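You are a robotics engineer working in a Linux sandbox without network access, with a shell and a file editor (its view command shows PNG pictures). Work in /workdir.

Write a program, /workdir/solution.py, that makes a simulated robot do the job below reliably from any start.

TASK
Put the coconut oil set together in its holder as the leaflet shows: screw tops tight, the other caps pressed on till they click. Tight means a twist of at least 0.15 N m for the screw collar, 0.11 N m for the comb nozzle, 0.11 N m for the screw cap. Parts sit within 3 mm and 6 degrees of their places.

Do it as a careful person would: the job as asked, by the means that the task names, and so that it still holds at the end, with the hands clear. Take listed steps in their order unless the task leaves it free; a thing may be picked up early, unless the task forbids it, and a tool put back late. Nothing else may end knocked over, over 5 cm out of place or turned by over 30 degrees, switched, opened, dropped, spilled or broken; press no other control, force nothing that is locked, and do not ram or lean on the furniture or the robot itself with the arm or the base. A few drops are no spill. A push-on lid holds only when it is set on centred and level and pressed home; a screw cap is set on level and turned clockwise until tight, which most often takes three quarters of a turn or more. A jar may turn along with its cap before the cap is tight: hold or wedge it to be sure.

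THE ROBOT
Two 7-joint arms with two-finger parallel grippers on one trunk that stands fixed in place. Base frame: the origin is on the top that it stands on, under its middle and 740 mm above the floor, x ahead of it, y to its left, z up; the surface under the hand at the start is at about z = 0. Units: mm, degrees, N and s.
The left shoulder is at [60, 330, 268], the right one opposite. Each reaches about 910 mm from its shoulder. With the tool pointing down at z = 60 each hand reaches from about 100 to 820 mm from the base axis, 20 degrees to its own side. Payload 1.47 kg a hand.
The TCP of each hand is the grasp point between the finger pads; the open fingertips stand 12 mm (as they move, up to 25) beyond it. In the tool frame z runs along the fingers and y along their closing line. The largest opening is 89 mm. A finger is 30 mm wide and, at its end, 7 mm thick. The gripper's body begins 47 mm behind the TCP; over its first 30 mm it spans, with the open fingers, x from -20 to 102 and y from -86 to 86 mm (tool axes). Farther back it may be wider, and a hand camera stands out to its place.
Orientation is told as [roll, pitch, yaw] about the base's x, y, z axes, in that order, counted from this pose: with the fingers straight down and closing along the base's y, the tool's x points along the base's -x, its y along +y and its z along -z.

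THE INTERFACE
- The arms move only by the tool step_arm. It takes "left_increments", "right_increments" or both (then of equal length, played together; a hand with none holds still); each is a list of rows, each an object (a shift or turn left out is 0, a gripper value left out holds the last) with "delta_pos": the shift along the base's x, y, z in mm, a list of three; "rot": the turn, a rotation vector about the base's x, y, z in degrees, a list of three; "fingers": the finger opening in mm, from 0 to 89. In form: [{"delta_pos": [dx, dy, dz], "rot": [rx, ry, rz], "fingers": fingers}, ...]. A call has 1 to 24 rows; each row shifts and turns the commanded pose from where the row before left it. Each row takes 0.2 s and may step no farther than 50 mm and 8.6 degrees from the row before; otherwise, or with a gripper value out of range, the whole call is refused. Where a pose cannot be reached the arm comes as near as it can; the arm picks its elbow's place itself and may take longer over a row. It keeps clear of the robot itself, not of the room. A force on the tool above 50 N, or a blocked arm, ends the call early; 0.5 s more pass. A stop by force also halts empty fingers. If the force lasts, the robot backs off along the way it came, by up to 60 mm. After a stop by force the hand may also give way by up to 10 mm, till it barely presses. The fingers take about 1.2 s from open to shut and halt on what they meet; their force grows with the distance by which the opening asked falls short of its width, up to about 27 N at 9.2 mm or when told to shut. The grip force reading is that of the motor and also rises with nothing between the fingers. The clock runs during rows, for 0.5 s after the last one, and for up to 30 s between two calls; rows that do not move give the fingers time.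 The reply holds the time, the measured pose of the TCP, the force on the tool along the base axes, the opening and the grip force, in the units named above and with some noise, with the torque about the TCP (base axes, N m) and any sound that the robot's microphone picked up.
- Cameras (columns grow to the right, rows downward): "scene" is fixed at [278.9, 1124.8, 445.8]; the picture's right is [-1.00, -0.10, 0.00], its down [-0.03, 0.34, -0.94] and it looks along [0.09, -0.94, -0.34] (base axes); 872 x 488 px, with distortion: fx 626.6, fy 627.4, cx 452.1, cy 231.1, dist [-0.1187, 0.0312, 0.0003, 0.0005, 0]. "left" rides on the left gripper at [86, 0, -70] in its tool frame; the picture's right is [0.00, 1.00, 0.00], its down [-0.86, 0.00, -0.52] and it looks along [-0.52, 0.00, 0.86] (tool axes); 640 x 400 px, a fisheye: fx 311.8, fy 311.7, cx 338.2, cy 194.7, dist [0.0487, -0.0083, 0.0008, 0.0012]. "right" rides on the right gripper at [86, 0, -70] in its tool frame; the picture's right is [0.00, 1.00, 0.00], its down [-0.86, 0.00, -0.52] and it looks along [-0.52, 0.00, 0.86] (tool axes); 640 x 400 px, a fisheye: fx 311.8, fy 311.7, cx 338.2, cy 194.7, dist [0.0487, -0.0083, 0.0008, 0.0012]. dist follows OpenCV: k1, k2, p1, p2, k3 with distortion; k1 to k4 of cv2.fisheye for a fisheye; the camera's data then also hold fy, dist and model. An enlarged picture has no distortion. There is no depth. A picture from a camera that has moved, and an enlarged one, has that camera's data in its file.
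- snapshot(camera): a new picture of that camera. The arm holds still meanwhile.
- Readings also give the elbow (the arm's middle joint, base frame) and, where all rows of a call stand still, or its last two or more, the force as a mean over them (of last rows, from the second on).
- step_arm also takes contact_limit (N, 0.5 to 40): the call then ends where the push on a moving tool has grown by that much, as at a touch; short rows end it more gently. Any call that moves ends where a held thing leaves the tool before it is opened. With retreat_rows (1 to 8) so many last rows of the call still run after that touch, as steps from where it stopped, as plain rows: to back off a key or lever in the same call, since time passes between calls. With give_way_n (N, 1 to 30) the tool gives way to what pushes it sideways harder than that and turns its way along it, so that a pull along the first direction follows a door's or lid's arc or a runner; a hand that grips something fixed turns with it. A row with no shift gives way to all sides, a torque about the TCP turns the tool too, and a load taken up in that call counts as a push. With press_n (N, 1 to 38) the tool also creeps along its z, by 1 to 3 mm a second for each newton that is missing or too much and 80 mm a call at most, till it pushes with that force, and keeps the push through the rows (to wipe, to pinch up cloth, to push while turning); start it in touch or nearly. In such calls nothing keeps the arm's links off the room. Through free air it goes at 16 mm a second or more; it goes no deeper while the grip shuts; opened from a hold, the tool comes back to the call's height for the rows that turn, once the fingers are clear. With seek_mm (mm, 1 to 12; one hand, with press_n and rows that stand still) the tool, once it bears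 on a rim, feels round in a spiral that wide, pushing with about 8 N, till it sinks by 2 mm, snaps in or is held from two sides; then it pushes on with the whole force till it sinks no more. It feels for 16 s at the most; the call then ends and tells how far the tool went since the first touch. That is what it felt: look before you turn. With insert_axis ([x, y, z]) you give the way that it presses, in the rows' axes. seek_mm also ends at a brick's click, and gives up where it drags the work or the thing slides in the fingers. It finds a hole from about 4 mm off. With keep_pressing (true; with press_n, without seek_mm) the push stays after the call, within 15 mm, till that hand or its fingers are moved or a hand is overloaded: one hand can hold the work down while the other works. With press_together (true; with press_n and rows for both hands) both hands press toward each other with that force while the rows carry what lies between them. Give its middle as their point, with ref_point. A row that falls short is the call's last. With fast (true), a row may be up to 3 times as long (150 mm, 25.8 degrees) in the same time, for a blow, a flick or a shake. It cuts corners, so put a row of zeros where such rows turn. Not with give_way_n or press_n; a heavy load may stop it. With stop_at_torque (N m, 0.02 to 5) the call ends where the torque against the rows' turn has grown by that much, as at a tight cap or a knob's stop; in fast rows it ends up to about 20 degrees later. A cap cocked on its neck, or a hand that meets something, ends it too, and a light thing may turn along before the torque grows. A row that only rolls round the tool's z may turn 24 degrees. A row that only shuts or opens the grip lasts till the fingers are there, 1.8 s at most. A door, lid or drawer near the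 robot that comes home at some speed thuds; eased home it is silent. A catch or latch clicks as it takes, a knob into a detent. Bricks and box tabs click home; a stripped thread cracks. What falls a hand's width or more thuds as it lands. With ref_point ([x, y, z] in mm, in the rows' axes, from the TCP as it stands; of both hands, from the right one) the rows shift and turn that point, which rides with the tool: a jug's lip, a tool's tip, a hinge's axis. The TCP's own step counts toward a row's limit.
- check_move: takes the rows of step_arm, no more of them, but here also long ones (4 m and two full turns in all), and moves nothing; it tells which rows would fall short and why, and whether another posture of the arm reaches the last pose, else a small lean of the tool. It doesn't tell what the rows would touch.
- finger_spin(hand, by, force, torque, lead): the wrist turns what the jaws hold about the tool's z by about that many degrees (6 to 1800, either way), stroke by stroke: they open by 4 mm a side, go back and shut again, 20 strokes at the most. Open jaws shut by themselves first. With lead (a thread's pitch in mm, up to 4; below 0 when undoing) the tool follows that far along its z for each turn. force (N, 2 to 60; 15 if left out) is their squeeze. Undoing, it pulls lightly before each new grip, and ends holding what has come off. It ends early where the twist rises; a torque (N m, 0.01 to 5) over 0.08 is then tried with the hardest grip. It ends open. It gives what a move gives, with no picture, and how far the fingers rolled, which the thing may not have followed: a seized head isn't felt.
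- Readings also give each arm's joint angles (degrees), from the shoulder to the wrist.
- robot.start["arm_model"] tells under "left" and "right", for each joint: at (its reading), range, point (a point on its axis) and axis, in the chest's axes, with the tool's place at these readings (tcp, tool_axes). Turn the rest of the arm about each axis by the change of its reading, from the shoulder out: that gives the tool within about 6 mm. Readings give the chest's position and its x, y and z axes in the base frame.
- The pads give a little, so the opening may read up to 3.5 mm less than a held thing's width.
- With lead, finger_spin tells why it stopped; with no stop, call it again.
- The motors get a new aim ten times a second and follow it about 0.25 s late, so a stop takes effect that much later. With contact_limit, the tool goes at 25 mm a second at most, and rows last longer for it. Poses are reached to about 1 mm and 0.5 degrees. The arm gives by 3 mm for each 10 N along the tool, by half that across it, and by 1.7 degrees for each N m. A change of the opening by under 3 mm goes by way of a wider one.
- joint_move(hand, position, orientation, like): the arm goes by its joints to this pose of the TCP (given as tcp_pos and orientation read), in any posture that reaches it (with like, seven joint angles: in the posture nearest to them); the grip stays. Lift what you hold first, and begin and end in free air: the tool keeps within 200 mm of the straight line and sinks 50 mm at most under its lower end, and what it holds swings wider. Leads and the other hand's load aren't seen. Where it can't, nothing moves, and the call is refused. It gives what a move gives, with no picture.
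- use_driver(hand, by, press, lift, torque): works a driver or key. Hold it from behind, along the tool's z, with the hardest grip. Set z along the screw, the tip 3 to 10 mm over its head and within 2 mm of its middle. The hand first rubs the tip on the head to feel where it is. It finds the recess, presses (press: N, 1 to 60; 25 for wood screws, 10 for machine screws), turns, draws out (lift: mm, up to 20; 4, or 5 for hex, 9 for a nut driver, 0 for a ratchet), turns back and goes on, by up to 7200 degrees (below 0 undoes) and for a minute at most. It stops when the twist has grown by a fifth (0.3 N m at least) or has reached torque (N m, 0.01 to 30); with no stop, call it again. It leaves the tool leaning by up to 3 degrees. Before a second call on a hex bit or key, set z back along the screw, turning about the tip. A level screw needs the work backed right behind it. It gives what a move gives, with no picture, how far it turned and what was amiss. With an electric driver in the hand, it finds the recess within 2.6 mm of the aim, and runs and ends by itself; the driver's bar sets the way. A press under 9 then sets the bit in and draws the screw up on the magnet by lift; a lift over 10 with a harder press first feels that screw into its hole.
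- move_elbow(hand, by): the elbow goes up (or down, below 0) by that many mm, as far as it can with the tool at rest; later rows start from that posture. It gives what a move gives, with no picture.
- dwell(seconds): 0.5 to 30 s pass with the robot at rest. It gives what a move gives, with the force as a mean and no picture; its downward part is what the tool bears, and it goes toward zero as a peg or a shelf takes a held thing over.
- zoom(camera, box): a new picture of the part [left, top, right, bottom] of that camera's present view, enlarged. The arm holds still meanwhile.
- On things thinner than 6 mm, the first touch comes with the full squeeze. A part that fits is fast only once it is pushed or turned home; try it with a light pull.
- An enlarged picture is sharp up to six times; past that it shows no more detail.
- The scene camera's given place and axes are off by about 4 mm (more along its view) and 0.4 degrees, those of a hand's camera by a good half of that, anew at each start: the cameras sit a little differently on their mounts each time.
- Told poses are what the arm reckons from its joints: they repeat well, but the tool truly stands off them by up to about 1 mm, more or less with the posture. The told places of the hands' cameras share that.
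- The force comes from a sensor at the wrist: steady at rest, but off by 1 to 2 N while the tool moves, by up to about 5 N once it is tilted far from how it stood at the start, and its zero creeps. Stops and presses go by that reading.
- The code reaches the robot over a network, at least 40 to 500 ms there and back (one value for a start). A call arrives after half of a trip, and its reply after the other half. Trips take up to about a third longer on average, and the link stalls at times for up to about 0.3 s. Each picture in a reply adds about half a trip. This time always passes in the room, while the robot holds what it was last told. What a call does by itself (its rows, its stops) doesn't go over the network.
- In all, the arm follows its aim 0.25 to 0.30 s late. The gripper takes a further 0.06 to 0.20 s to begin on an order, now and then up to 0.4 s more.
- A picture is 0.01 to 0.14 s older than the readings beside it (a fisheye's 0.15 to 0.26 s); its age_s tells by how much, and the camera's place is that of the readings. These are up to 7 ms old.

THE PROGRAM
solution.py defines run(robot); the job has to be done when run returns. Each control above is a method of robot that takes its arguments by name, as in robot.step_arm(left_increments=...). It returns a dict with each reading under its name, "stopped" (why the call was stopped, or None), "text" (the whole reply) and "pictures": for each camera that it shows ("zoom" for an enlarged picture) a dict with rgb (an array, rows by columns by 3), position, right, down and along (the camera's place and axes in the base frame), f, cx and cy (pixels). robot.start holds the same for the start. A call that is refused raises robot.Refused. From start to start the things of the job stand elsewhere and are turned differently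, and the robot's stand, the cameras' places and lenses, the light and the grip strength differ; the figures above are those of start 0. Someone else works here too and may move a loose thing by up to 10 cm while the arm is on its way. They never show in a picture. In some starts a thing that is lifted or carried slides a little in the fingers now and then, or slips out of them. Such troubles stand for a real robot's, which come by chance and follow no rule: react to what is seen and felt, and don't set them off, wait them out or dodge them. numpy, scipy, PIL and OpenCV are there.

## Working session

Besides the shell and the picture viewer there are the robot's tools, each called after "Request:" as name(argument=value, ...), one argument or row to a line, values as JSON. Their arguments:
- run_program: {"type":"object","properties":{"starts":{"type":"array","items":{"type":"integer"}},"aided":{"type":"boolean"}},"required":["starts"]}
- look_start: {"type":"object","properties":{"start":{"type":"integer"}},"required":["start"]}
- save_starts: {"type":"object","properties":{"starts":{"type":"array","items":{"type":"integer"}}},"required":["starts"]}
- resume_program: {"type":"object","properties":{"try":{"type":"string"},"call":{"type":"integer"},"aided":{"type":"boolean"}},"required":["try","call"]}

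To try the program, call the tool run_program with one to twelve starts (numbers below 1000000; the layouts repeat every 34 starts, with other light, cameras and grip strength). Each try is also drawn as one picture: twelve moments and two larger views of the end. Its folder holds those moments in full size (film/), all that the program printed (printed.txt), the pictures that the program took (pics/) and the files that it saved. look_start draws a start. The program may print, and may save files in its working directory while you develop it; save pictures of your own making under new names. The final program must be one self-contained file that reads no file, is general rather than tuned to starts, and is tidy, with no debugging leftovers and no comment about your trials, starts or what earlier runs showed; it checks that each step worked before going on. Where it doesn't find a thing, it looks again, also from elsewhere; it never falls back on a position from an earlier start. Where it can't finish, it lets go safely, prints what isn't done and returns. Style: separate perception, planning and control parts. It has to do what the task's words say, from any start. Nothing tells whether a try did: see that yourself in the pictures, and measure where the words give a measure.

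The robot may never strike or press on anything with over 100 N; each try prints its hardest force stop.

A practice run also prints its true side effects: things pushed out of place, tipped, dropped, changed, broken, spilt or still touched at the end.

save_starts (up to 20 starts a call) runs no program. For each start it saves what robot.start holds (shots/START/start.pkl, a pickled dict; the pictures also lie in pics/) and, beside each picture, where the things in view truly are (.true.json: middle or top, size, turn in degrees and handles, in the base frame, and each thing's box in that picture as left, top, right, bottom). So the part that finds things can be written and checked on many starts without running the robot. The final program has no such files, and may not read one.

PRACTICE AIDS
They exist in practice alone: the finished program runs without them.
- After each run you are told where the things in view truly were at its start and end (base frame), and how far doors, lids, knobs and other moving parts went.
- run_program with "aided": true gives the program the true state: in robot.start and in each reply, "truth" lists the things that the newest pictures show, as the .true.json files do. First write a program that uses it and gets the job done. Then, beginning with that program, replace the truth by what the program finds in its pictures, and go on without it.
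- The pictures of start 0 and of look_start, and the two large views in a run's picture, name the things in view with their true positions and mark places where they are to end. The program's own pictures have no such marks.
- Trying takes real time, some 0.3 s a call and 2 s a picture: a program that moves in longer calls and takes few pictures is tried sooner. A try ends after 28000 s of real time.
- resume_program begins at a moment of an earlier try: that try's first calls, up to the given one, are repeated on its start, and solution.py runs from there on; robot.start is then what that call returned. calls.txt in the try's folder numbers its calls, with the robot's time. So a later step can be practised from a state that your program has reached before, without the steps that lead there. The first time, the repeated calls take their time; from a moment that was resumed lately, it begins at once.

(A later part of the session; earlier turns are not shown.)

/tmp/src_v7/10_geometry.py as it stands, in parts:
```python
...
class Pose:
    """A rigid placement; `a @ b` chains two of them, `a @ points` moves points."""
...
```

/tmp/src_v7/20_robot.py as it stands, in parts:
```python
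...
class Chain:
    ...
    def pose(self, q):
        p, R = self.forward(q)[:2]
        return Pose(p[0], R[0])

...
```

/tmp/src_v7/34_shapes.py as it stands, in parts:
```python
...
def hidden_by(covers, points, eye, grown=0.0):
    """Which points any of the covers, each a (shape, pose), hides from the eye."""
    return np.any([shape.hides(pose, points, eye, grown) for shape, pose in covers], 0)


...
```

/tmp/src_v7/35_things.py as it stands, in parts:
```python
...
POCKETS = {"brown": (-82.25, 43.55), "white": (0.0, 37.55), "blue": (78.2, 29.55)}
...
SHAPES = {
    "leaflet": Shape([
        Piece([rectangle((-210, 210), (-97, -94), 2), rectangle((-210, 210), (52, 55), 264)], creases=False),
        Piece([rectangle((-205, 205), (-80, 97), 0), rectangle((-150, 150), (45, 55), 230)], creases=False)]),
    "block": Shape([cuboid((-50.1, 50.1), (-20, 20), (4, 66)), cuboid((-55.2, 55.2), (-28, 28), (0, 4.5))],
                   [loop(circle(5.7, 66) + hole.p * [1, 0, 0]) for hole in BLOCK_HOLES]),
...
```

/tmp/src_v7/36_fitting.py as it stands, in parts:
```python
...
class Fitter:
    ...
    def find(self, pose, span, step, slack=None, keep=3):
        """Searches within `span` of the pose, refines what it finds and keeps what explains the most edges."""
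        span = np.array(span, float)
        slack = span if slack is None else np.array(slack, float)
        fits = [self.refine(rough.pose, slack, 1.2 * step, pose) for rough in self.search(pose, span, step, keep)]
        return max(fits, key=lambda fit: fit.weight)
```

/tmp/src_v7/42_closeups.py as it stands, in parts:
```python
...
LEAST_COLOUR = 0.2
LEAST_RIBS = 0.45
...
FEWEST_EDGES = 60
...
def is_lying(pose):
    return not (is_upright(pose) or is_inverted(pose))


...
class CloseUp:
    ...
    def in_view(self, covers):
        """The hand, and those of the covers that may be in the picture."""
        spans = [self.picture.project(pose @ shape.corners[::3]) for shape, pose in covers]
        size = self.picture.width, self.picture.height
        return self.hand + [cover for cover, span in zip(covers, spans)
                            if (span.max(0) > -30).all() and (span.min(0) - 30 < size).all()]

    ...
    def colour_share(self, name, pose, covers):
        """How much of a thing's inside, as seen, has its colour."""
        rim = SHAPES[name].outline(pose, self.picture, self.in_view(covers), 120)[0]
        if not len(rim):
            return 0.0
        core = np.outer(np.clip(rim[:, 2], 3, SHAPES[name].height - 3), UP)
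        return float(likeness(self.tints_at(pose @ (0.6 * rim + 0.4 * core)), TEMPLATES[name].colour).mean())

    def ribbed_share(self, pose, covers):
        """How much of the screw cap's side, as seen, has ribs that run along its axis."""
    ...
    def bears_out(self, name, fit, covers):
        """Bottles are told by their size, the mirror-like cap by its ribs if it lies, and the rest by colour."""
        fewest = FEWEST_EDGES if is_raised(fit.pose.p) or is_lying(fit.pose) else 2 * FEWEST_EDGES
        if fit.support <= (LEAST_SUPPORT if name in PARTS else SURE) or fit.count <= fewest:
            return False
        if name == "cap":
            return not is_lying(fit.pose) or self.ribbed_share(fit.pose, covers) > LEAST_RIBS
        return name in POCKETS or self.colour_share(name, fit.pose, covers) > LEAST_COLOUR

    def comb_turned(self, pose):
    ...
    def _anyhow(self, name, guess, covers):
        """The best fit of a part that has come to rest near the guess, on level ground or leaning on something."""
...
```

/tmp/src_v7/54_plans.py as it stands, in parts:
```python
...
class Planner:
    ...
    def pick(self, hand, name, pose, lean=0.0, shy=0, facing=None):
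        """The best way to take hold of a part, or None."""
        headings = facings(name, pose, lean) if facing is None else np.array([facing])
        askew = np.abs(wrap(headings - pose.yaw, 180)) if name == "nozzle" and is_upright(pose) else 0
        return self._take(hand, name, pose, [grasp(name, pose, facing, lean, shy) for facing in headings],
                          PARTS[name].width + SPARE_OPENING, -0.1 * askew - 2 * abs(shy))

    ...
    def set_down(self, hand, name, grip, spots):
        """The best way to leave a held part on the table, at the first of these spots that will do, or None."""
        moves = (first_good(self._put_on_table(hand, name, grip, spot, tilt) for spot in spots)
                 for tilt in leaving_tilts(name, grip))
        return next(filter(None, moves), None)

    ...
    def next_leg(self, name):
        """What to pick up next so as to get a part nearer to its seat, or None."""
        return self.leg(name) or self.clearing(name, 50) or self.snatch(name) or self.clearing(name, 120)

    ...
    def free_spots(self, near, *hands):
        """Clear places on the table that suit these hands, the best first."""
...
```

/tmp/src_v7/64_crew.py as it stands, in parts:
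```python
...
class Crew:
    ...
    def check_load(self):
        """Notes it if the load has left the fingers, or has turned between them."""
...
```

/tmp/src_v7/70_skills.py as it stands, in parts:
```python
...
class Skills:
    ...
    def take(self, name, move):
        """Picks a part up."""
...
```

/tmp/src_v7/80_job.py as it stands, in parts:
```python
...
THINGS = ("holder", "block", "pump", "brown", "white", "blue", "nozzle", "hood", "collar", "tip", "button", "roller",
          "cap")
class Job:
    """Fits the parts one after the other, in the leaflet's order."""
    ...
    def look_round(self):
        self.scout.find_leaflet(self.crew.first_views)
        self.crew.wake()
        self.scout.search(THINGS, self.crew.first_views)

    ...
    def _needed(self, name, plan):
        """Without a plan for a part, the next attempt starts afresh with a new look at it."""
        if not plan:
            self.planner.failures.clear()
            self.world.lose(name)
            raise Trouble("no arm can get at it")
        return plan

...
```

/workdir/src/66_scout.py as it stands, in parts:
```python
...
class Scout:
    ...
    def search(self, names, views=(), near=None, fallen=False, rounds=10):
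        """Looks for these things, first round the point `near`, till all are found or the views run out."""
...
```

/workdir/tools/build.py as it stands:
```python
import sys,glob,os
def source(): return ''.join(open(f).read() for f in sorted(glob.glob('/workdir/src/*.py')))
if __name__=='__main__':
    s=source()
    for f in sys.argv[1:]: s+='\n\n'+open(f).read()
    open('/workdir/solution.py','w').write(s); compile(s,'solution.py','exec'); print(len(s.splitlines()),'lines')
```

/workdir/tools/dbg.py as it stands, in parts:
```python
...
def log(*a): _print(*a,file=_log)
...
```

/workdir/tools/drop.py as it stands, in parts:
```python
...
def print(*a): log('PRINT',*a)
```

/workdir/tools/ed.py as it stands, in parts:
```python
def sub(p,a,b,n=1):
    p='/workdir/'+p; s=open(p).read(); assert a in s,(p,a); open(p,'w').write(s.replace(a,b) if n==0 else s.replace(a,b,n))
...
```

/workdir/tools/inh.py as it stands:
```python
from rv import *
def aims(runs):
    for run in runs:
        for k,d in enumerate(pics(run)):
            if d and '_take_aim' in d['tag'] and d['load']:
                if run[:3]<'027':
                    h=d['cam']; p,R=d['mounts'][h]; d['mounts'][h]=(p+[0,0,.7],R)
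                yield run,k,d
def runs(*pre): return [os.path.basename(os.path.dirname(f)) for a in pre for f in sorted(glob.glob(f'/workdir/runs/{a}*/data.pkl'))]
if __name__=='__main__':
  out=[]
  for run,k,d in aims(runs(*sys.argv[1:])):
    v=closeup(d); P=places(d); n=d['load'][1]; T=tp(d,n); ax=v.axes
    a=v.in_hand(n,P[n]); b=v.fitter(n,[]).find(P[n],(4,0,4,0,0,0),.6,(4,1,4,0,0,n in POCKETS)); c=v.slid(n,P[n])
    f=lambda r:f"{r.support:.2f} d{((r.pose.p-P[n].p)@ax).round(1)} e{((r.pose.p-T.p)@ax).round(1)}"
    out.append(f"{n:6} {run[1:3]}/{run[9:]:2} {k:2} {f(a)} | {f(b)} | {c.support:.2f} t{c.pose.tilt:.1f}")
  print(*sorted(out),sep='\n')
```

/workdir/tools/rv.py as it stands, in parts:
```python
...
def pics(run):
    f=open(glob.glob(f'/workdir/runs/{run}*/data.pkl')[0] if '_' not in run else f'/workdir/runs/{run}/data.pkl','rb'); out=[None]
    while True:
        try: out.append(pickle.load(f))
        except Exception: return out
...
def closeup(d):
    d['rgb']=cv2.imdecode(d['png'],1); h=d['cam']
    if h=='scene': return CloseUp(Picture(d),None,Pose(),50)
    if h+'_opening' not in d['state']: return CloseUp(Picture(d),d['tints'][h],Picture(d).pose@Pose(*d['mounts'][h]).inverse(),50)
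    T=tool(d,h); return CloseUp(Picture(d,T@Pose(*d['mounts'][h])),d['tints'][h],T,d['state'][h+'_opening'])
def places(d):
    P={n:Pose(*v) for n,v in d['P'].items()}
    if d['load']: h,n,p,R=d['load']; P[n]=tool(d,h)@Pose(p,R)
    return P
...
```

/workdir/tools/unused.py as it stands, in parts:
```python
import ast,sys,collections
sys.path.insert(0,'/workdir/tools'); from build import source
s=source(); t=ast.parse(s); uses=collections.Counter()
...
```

View /workdir/view/a.png

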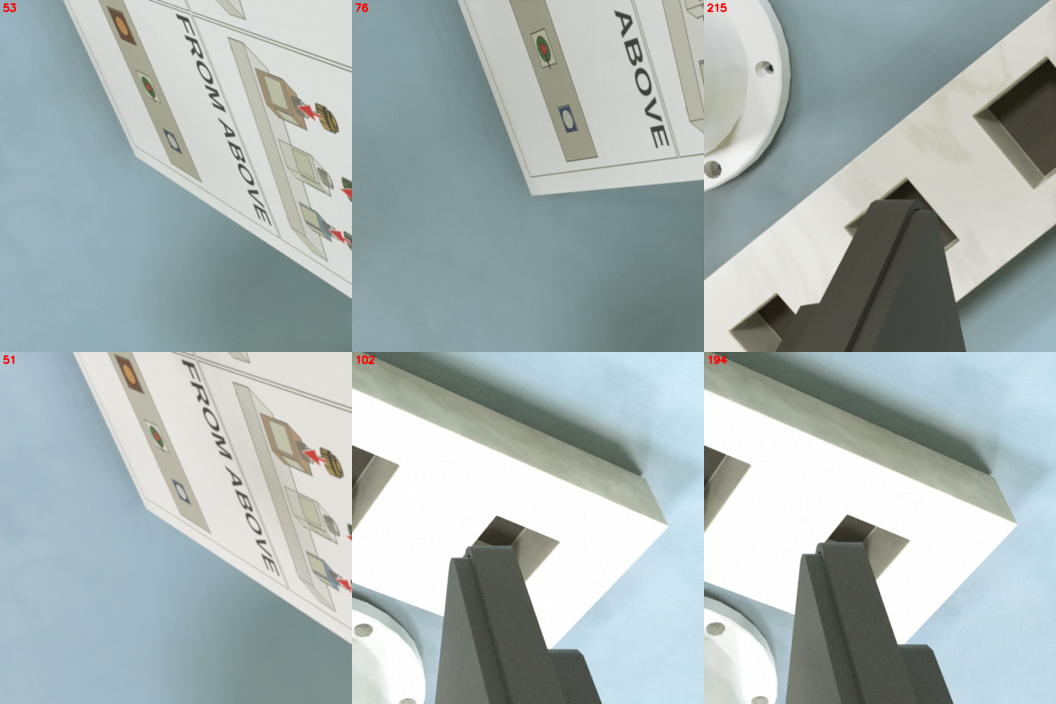

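```bash
cd /workdir; cat tools/fal.py; cat > tools/hid.py <<'EOF'
from rv import *
import re
# every accepted lying-cap fit of the logged runs: how much of it is hidden
for f in sorted(glob.glob('runs/*/log.txt')):
    L=open(f).read().split('\n')
    hits=[]; pic=None
    for l in L:
        m=re.search(r'pic(\d+)$',l)
        if m: pic=int(m[1])
        if l.startswith('   bears cap identify') and ' True ' in l and not re.search(r'tilt (\d|1\d|17\d|180) ',l): hits.append((pic,l))
    if not hits: continue
    run=f.split('/')[1]
    try: D=pics(run)
    except Exception as e: continue
    for pic,l in hits[:4]:
        if pic>=len(D): continue
        d=D[pic]; v=closeup(d); P=places(d); P.pop('cap',None); cov=[(SHAPES[n],p) for n,p in P.items()]
        at=np.array(re.search(r'at\[(.*?)\]',l)[1].split(),float); g=Pose([at[0],at[1],round(at[2]-11.7)*(at[2]>25)])
        fit=v._anyhow('cap',g,cov)
        h=hidden_by(v.in_view(cov),fit.pose@SHAPES['cap'].corners,v.picture.pose.p).mean()
        print(run,pic,'sup %.2f/%d'%(fit.support,fit.count),'tilt %.0f'%fit.pose.tilt,'hidden %.2f'%h,'ribs %.2f'%v.ribbed_share(fit.pose,cov),l[l.find('true'):],flush=True)
    del D
EOF
timeout 500 python3 tools/hid.py
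```

```text
"""identify(fallen) on all logged close-ups of fallen parts"""
from inh import *
import time
H={n:SHAPES[n].height for n in PARTS}; rng=np.random.default_rng(0); seen={}; ims=[]; labs=[]
last=[None]; _b=CloseUp.bears_out
def wb(s,n,f,c): last[0]=f; return _b(s,n,f,c)
CloseUp.bears_out=wb
for run in runs(*sys.argv[2:]):
  for k,d in enumerate(pics(run)):
    if not d or not('_close_up' in d['tag'] or '_grip' in d['tag']): continue
    v=None
    for n,t in d['T'].items():
        if n not in PARTS or (sys.argv[1]!='all' and n not in sys.argv[1].split(',')) or (d['load'] and d['load'][1]==n): continue
        lo,hi=t['foot_top_z']; c=np.array(t['centre'])
        if (abs(hi-lo-H[n])<1.3 and (abs(lo)<1 or lo>45 or 6<lo<31)) or c[2]>60: continue
        v=v or closeup(d); px=v.picture.project(c)
        if not v.picture.inside(px,130) or v.picture.focus[0]/np.linalg.norm(c-v.picture.pose.p)<1.5: continue
        key=(run,n,tuple((c//25).tolist())); seen[key]=seen.get(key,0)+1
        if seen[key]>2: continue
        cov=[(SHAPES[m],p) for m,p in places(d).items() if m!=n]; t0=time.process_time()
        floor=32*(lo>22); P=v.identify(n,Pose(np.r_[c[:2]+rng.normal(0,4,2),floor]),cov,'fallen'); f=last[0]
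        e=f.pose@SHAPES[n].middle-c
        ok=P is not None and np.linalg.norm(e)<3.5
        print('ok ' if ok else 'NONE' if P is None else 'OFF',run[1:3],run[9:],k,n,f'{f.support:.2f}/{f.count} t{f.pose.tilt:.0f} e{e.round(0)} z{lo:.0f},{hi:.0f} {time.process_time()-t0:.0f}s',flush=True) if not ok or os.environ.get('V') else None
        seen[ok]=seen.get(ok,0)+1
        if not ok: ims.append(draw(v.picture,[(SHAPES[n],f.pose)],v.hand,count=150)); labs.append(f'{run[9:]}/{k}')
print(seen.get(True),seen.get(False))
if ims: cv2.imwrite('/workdir/view/a.png',montage(ims[:12],4,.45,labs[:12]))
030_start31 49 sup 0.66/300 tilt 90 hidden 0.00 ribs 0.91 true[-0.4 14.4 13.7]
030_start31 54 sup 0.63/300 tilt 90 hidden 0.00 ribs 0.87 true[ -3.4 -14.9  15.1]
030_start32 156 sup 0.55/136 tilt 104 hidden 0.63 ribs 0.19 true[267.8 -47.5  13.7]
033_start23 71 sup 0.73/300 tilt 90 hidden 0.00 ribs 0.89 true[-10.5 -10.1  14.7]
033_start30 74 sup 0.75/300 tilt 90 hidden 0.00 ribs 0.67 true[  2.6 -14.9  15.7]
033_start31 118 sup 0.69/300 tilt 89 hidden 0.00 ribs 0.90 true[11.4 -9.6 11.7]
033_start32 65 sup 0.54/300 tilt 90 hidden 0.00 ribs 0.85 true[14.2 -2.5 16.7]
034_start13 591 sup 0.57/300 tilt 90 hidden 0.00 ribs 0.08 true[-17.1  -6.2  11.7]
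034_start13 601 sup 0.28/300 tilt 90 hidden 0.00 ribs 0.29 true[ 63.5 -10.6  11.7]
034_start13 605 sup 0.40/300 tilt 0 hidden 0.00 ribs 0.19 true[-14.5  -6.4  15. ]
034_start13 610 sup 0.51/300 tilt 90 hidden 0.00 ribs 0.58 true[71.8  1.5 11.7]
034_start30 91 sup 0.71/116 tilt 90 hidden 0.37 ribs 0.21 true[  83.8 -245.4  -26.4]
034_start30 121 sup 0.52/300 tilt 58 hidden 0.00 ribs 0.18 true[490.5 -60.3 -22.1]
034_start30 125 sup 0.52/300 tilt 59 hidden 0.00 ribs 0.18 true[490.4 -60.2 -22. ]
034_start30 129 sup 0.53/300 tilt 57 hidden 0.00 ribs 0.23 true[490.5 -60.1 -22.2]
034_start33 83 sup 0.71/300 tilt 90 hidden 0.00 ribs 0.92 true[13.8  1.9 15.7]
034_start33 88 sup 0.70/269 tilt 90 hidden 0.27 ribs 0.95 true[12.1  4.9 13.2]
034_start33 101 sup 0.42/300 tilt 90 hidden 0.00 ribs 0.31 true[-71.6 238.4  56.2]
034_start33 112 sup 0.41/132 tilt 0 hidden 0.25 ribs 0.06 true[-21.6 212.6  46. ]
039_start59 100 sup 0.00/0 tilt 0 hidden 0.55 ribs 0.00 true[1335.9  148.6  782.2]
039_start59 105 sup 0.59/300 tilt 90 hidden 0.00 ribs 0.38 true[1574.9  259.1  750.7]
039_start59 119 sup 0.00/0 tilt 0 hidden 0.44 ribs 0.21 true[1332.3  337.1  783.7]
039_start59 130 sup 0.40/300 tilt 90 hidden 0.00 ribs 0.28 true[1589.   260.5  750.3]
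047_start111 206 sup 0.00/0 tilt 0 hidden 0.29 ribs 0.00 true[13.6  6.4 13.7]
047_start114 74 sup 0.71/300 tilt 90 hidden 0.00 ribs 0.92 true[-10.2  11.5  13.7]
053_start253 53 sup 0.84/100 tilt 90 hidden 0.69 ribs 0.78 true[ 359.3 -242.5   11.7]
053_start253 76 sup 0.86/114 tilt 90 hidden 0.69 ribs 0.44 true[ 362.5 -216.9   11.7]
053_start253 215 sup 0.86/117 tilt 90 hidden 0.65 ribs 0.56 true[272.4 253.   43.7]
053_start355 51 sup 0.89/95 tilt 90 hidden 0.74 ribs 0.66 true[ 362.9 -240.3   11.7]
053_start355 102 sup 0.46/188 tilt 90 hidden 0.17 ribs 0.30 true[212.7 200.   43.7]
053_start355 194 sup 0.46/185 tilt 90 hidden 0.17 ribs 0.26 true[213.4 200.2  43.7]
053_start355 299 sup 0.40/203 tilt 90 hidden 0.42 ribs 0.08 true[212.8 199.9  43.7]
```

```bash
cd /workdir; grep -n "bears_out" src/*.py; grep -h "bears cap.* True" runs/04*/log.txt runs/03[5-9]*/log.txt | grep -v "tilt 0 " | cut -c1-140 | head -30
```

```text
src/42_closeups.py:123:    def bears_out(self, name, fit, covers):
src/42_closeups.py:247:        return self.right_way_round(name, fit.pose, covers) if self.bears_out(name, fit, covers) else None
   bears cap identify<_examine<search True sup 0.66/224 col 0.57 tilt 90 at[353.6 223.4  11.7] true[13.6  6.4 13.7]
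   bears cap identify<_examine<search True sup 0.71/300 col 0.84 tilt 90 at[ 583.8 -278.5   11.7] true[-10.2  11.5  13.7]
   bears cap identify<_examine<search True sup 0.69/197 col 0.38 tilt 73 at[ 119.9 -184.4   43.2] true[1335.9  148.6  782.2]
   bears cap identify<_examine<search True sup 0.56/300 col 0.38 tilt 90 at[358.9 -73.9  11.7] true[1574.9  259.1  750.7]
   bears cap identify<_examine<search True sup 0.78/181 col 0.44 tilt 90 at[117.3   5.1  43.7] true[1332.3  337.1  783.7]
   bears cap identify<_examine<search True sup 0.52/300 col 0.45 tilt 62 at[374.  -71.5  10.3] true[1589.   260.5  750.3]
   bears cap identify<_examine<search True sup 0.64/300 col 0.23 tilt 90 at[351.7 -67.4  11.7] true[1566.7  264.6  751.7]
   bears cap identify<_examine<search True sup 0.67/300 col 0.25 tilt 90 at[376.3 -83.9  11.7] true[1591.3  248.1  751.7]
   bears cap identify<_examine<search True sup 0.61/300 col 0.25 tilt 90 at[421.2 -60.7  11.7] true[1636.2  271.3  751.7]
```

```bash
cd /workdir; cat > /tmp/e3.py <<'EOF'
import sys; sys.path.insert(0,'/workdir/tools')
from ed import *
sub('src/42_closeups.py','''        if name == "cap":
            return not is_lying(fit.pose) or self.ribbed_share(fit.pose, covers) > LEAST_RIBS
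''','''        if name == "cap" and is_lying(fit.pose):
            return fit.count > 2.5 * FEWEST_EDGES and self.ribbed_share(fit.pose, covers) > LEAST_RIBS
''')
sub('src/42_closeups.py','''        return name in POCKETS or self.colour_share(name, fit.pose, covers) > LEAST_COLOUR
''','''        return name in (*POCKETS, "cap") or self.colour_share(name, fit.pose, covers) > LEAST_COLOUR
''')
EOF
python3 /tmp/e3.py; cat > tools/exp.py <<'EOF'
def run(robot):
    job = Job(robot); job.look_round(); log('FOUND', {n: p.p.round() for n, p in job.world.places.items()})
    print('missing', [n for n in THINGS if n not in job.world.places])
    for k in range(2):
        try:
            if 'cap' not in job.world.places: job.scout.search(['cap'])
            if 'cap' not in job.world.places: print('cap not found'); break
            leg = job._needed('cap', job.planner.next_leg('cap')); log('LEG', leg.name, leg.pick.hand, leg.pick.goal.p, leg.pick.goal.lean, leg.pick.goal.yaw, leg.score, leg.spot)
            job.skills.take(leg.name, leg.pick)
            print('took', leg.name)
            job.skills.set_down(job.planner.free_spots(leg.pick.goal.p, leg.pick.hand)[:5])
            if leg.name == 'cap': break
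        except Trouble as t:
            print(t); job.crew.check_load()
        except DeadEnd as t:
            print(t); break
EOF
awk 'length>120' src/*.py; python3 tools/build.py tools/dbg.py tools/exp.py
```

```text
2967 lines
```

Request:
run_program(
  starts=[253,287,355,321],
  aided=true,
)

```text
start 253: the program ran to its end; ended at 100 s after 63 calls; force stops 0; side effects: none; picture: runs/054_start253/film.png
truly, at the start (base frame, mm): marble bottle holder middle [184.0, 257.0, 16.0], turned -142.0 degrees; brown square bottle middle [407.0, 315.0, 44.0], turned 106.0 degrees; white square bottle middle [514.0, 276.0, 49.0], turned -118.0 degrees; blue square bottle middle [552.0, 442.0, 36.0], turned 35.0 degrees; pump middle [160.0, -31.0, 50.0], turned -135.0 degrees; screw collar middle [32.0, -155.0, 10.0], turned -2.0 degrees; pump button middle [192.0, 131.0, 8.0], turned 50.0 degrees; pump hood middle [232.0, 3.0, 17.0], turned 103.0 degrees; comb nozzle middle [403.0, 209.0, 36.0], turned -118.0 degrees; tip cap middle [340.0, 152.0, 8.0], turned -52.0 degrees; roller ball insert middle [297.0, -19.0, 10.0], turned -51.0 degrees; screw cap middle [-91.0, 24.0, 15.0], turned 54.0 degrees; leaflet middle [463.0, -91.0, 133.0], turned -129.0 degrees
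truly, at the end (base frame, mm): marble bottle holder middle [184.0, 257.0, 16.0], turned -142.0 degrees; brown square bottle middle [407.0, 315.0, 44.0], turned 106.0 degrees; white square bottle middle [514.0, 276.0, 49.0], turned -118.0 degrees; blue square bottle middle [552.0, 442.0, 36.0], turned 35.0 degrees; pump middle [160.0, -31.0, 50.0], turned -135.0 degrees; screw collar middle [32.0, -155.0, 10.0], turned -2.0 degrees; pump button middle [192.0, 131.0, 8.0], turned 50.0 degrees; pump hood middle [232.0, 3.0, 17.0], turned 103.0 degrees; comb nozzle middle [403.0, 209.0, 36.0], turned -118.0 degrees; tip cap middle [340.0, 152.0, 8.0], turned -52.0 degrees; roller ball insert middle [297.0, -19.0, 10.0], turned -51.0 degrees; screw cap middle [420.0, 544.0, 15.0], turned 159.0 degrees; leaflet middle [463.0, -91.0, 133.0], turned -129.0 degrees
missing []
took cap

start 287: the program ran to its end; ended at 99 s after 56 calls; force stops 0; side effects: none; picture: runs/054_start287/film.png
truly, at the start (base frame, mm): marble bottle holder middle [184.0, 257.0, 16.0], turned -142.0 degrees; brown square bottle middle [407.0, 315.0, 44.0], turned 106.0 degrees; white square bottle middle [514.0, 276.0, 49.0], turned -118.0 degrees; blue square bottle middle [552.0, 442.0, 36.0], turned 35.0 degrees; pump middle [160.0, -31.0, 50.0], turned -135.0 degrees; pump button middle [192.0, 131.0, 8.0], turned 51.0 degrees; pump hood middle [232.0, 3.0, 17.0], turned 103.0 degrees; comb nozzle middle [402.0, 209.0, 36.0], turned -118.0 degrees; tip cap middle [340.0, 152.0, 8.0], turned -52.0 degrees; roller ball insert middle [297.0, -19.0, 10.0], turned -51.0 degrees; screw cap middle [-91.0, 24.0, 15.0], turned 54.0 degrees; leaflet middle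 [463.0, -91.0, 133.0], turned -129.0 degrees
truly, at the end (base frame, mm): marble bottle holder middle [184.0, 257.0, 16.0], turned -142.0 degrees; brown square bottle middle [407.0, 315.0, 44.0], turned 106.0 degrees; white square bottle middle [514.0, 276.0, 49.0], turned -118.0 degrees; blue square bottle middle [552.0, 442.0, 36.0], turned 35.0 degrees; pump middle [160.0, -31.0, 50.0], turned -135.0 degrees; screw collar middle [32.0, -155.0, 10.0], turned -2.0 degrees; pump button middle [192.0, 131.0, 8.0], turned 51.0 degrees; pump hood middle [232.0, 3.0, 17.0], turned 103.0 degrees; comb nozzle middle [402.0, 209.0, 36.0], turned -118.0 degrees; tip cap middle [340.0, 152.0, 8.0], turned -52.0 degrees; roller ball insert middle [297.0, -19.0, 10.0], turned -51.0 degrees; screw cap middle [427.0, 567.0, 15.0], turned 162.0 degrees; leaflet middle [463.0, -91.0, 133.0], turned -129.0 degrees
the right arm finds no way
missing []
took cap

start 355: the program ran to its end; ended at 108 s after 60 calls; force stops 0; side effects: none; picture: runs/054_start355/film.png
truly, at the start (base frame, mm): marble bottle holder middle [184.0, 257.0, 16.0], turned -142.0 degrees; brown square bottle middle [407.0, 315.0, 44.0], turned 106.0 degrees; white square bottle middle [514.0, 276.0, 49.0], turned -118.0 degrees; blue square bottle middle [552.0, 442.0, 36.0], turned 35.0 degrees; pump middle [160.0, -31.0, 50.0], turned -135.0 degrees; screw collar middle [32.0, -155.0, 10.0], turned -2.0 degrees; pump button middle [192.0, 131.0, 8.0], turned 50.0 degrees; pump hood middle [232.0, 3.0, 17.0], turned 103.0 degrees; comb nozzle middle [403.0, 209.0, 36.0], turned -118.0 degrees; tip cap middle [340.0, 152.0, 8.0], turned -52.0 degrees; roller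 ball insert middle [297.0, -19.0, 10.0], turned -51.0 degrees; screw cap middle [-91.0, 24.0, 15.0], turned 54.0 degrees; leaflet middle [466.0, -86.0, 133.0], turned -129.0 degrees
truly, at the end (base frame, mm): marble bottle holder middle [184.0, 257.0, 16.0], turned -142.0 degrees; brown square bottle middle [407.0, 315.0, 44.0], turned 106.0 degrees; white square bottle middle [514.0, 276.0, 49.0], turned -118.0 degrees; blue square bottle middle [552.0, 442.0, 36.0], turned 35.0 degrees; pump middle [160.0, -31.0, 50.0], turned -135.0 degrees; screw collar middle [32.0, -155.0, 10.0], turned -2.0 degrees; pump button middle [192.0, 131.0, 8.0], turned 50.0 degrees; pump hood middle [232.0, 3.0, 17.0], turned 103.0 degrees; comb nozzle middle [403.0, 209.0, 36.0], turned -118.0 degrees; tip cap middle [340.0, 152.0, 8.0], turned -52.0 degrees; roller ball insert middle [297.0, -19.0, 10.0], turned -51.0 degrees; screw cap middle [420.0, 557.0, 15.0], turned 162.0 degrees; leaflet middle [466.0, -86.0, 133.0], turned -129.0 degrees
missing []
took cap

start 321: the program ran to its end; ended at 102 s after 62 calls; force stops 0; side effects: none; picture: runs/054_start321/film.png
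truly, at the start (base frame, mm): marble bottle holder middle [184.0, 257.0, 16.0], turned -142.0 degrees; brown square bottle middle [407.0, 315.0, 44.0], turned 106.0 degrees; white square bottle middle [514.0, 276.0, 49.0], turned -118.0 degrees; blue square bottle middle [552.0, 442.0, 36.0], turned 35.0 degrees; pump middle [160.0, -31.0, 50.0], turned -135.0 degrees; screw collar middle [32.0, -155.0, 10.0], turned -2.0 degrees; pump button middle [192.0, 131.0, 8.0], turned 51.0 degrees; pump hood middle [232.0, 3.0, 17.0], turned 103.0 degrees; comb nozzle middle [402.0, 209.0, 36.0], turned -118.0 degrees; tip cap middle [340.0, 152.0, 8.0], turned -52.0 degrees; roller ball insert middle [297.0, -19.0, 10.0], turned -51.0 degrees; screw cap middle [-91.0, 24.0, 15.0], turned 54.0 degrees; leaflet middle [463.0, -91.0, 133.0], turned -129.0 degrees
truly, at the end (base frame, mm): marble bottle holder middle [184.0, 257.0, 16.0], turned -142.0 degrees; brown square bottle middle [407.0, 315.0, 44.0], turned 106.0 degrees; white square bottle middle [514.0, 276.0, 49.0], turned -118.0 degrees; blue square bottle middle [552.0, 442.0, 36.0], turned 35.0 degrees; pump middle [160.0, -31.0, 50.0], turned -135.0 degrees; screw collar middle [32.0, -155.0, 10.0], turned -2.0 degrees; pump button middle [192.0, 131.0, 8.0], turned 51.0 degrees; pump hood middle [232.0, 3.0, 17.0], turned 103.0 degrees; comb nozzle middle [402.0, 209.0, 36.0], turned -118.0 degrees; tip cap middle [340.0, 152.0, 8.0], turned -52.0 degrees; roller ball insert middle [297.0, -19.0, 10.0], turned -51.0 degrees; screw cap middle [409.0, 553.0, 15.0], turned 100.0 degrees; leaflet middle [463.0, -91.0, 133.0], turned -129.0 degrees
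missing []
took cap
```

```bash
cd /workdir; python3 tools/build.py; python3 tools/unused.py | head; rm -rf /tmp/src_v8; cp -r src /tmp/src_v8; cp solution.py tools/solution_v8.py.txt; md5sum solution.py
```

```text
2865 lines
default only box_round most
default only candidates most
default only _least enough
default only _detours count
default only search rounds
lines 2865 >120: 0 >130 0 max 120
a37c8b05d62faf0fed7d7a6e1000fd07  solution.py
```

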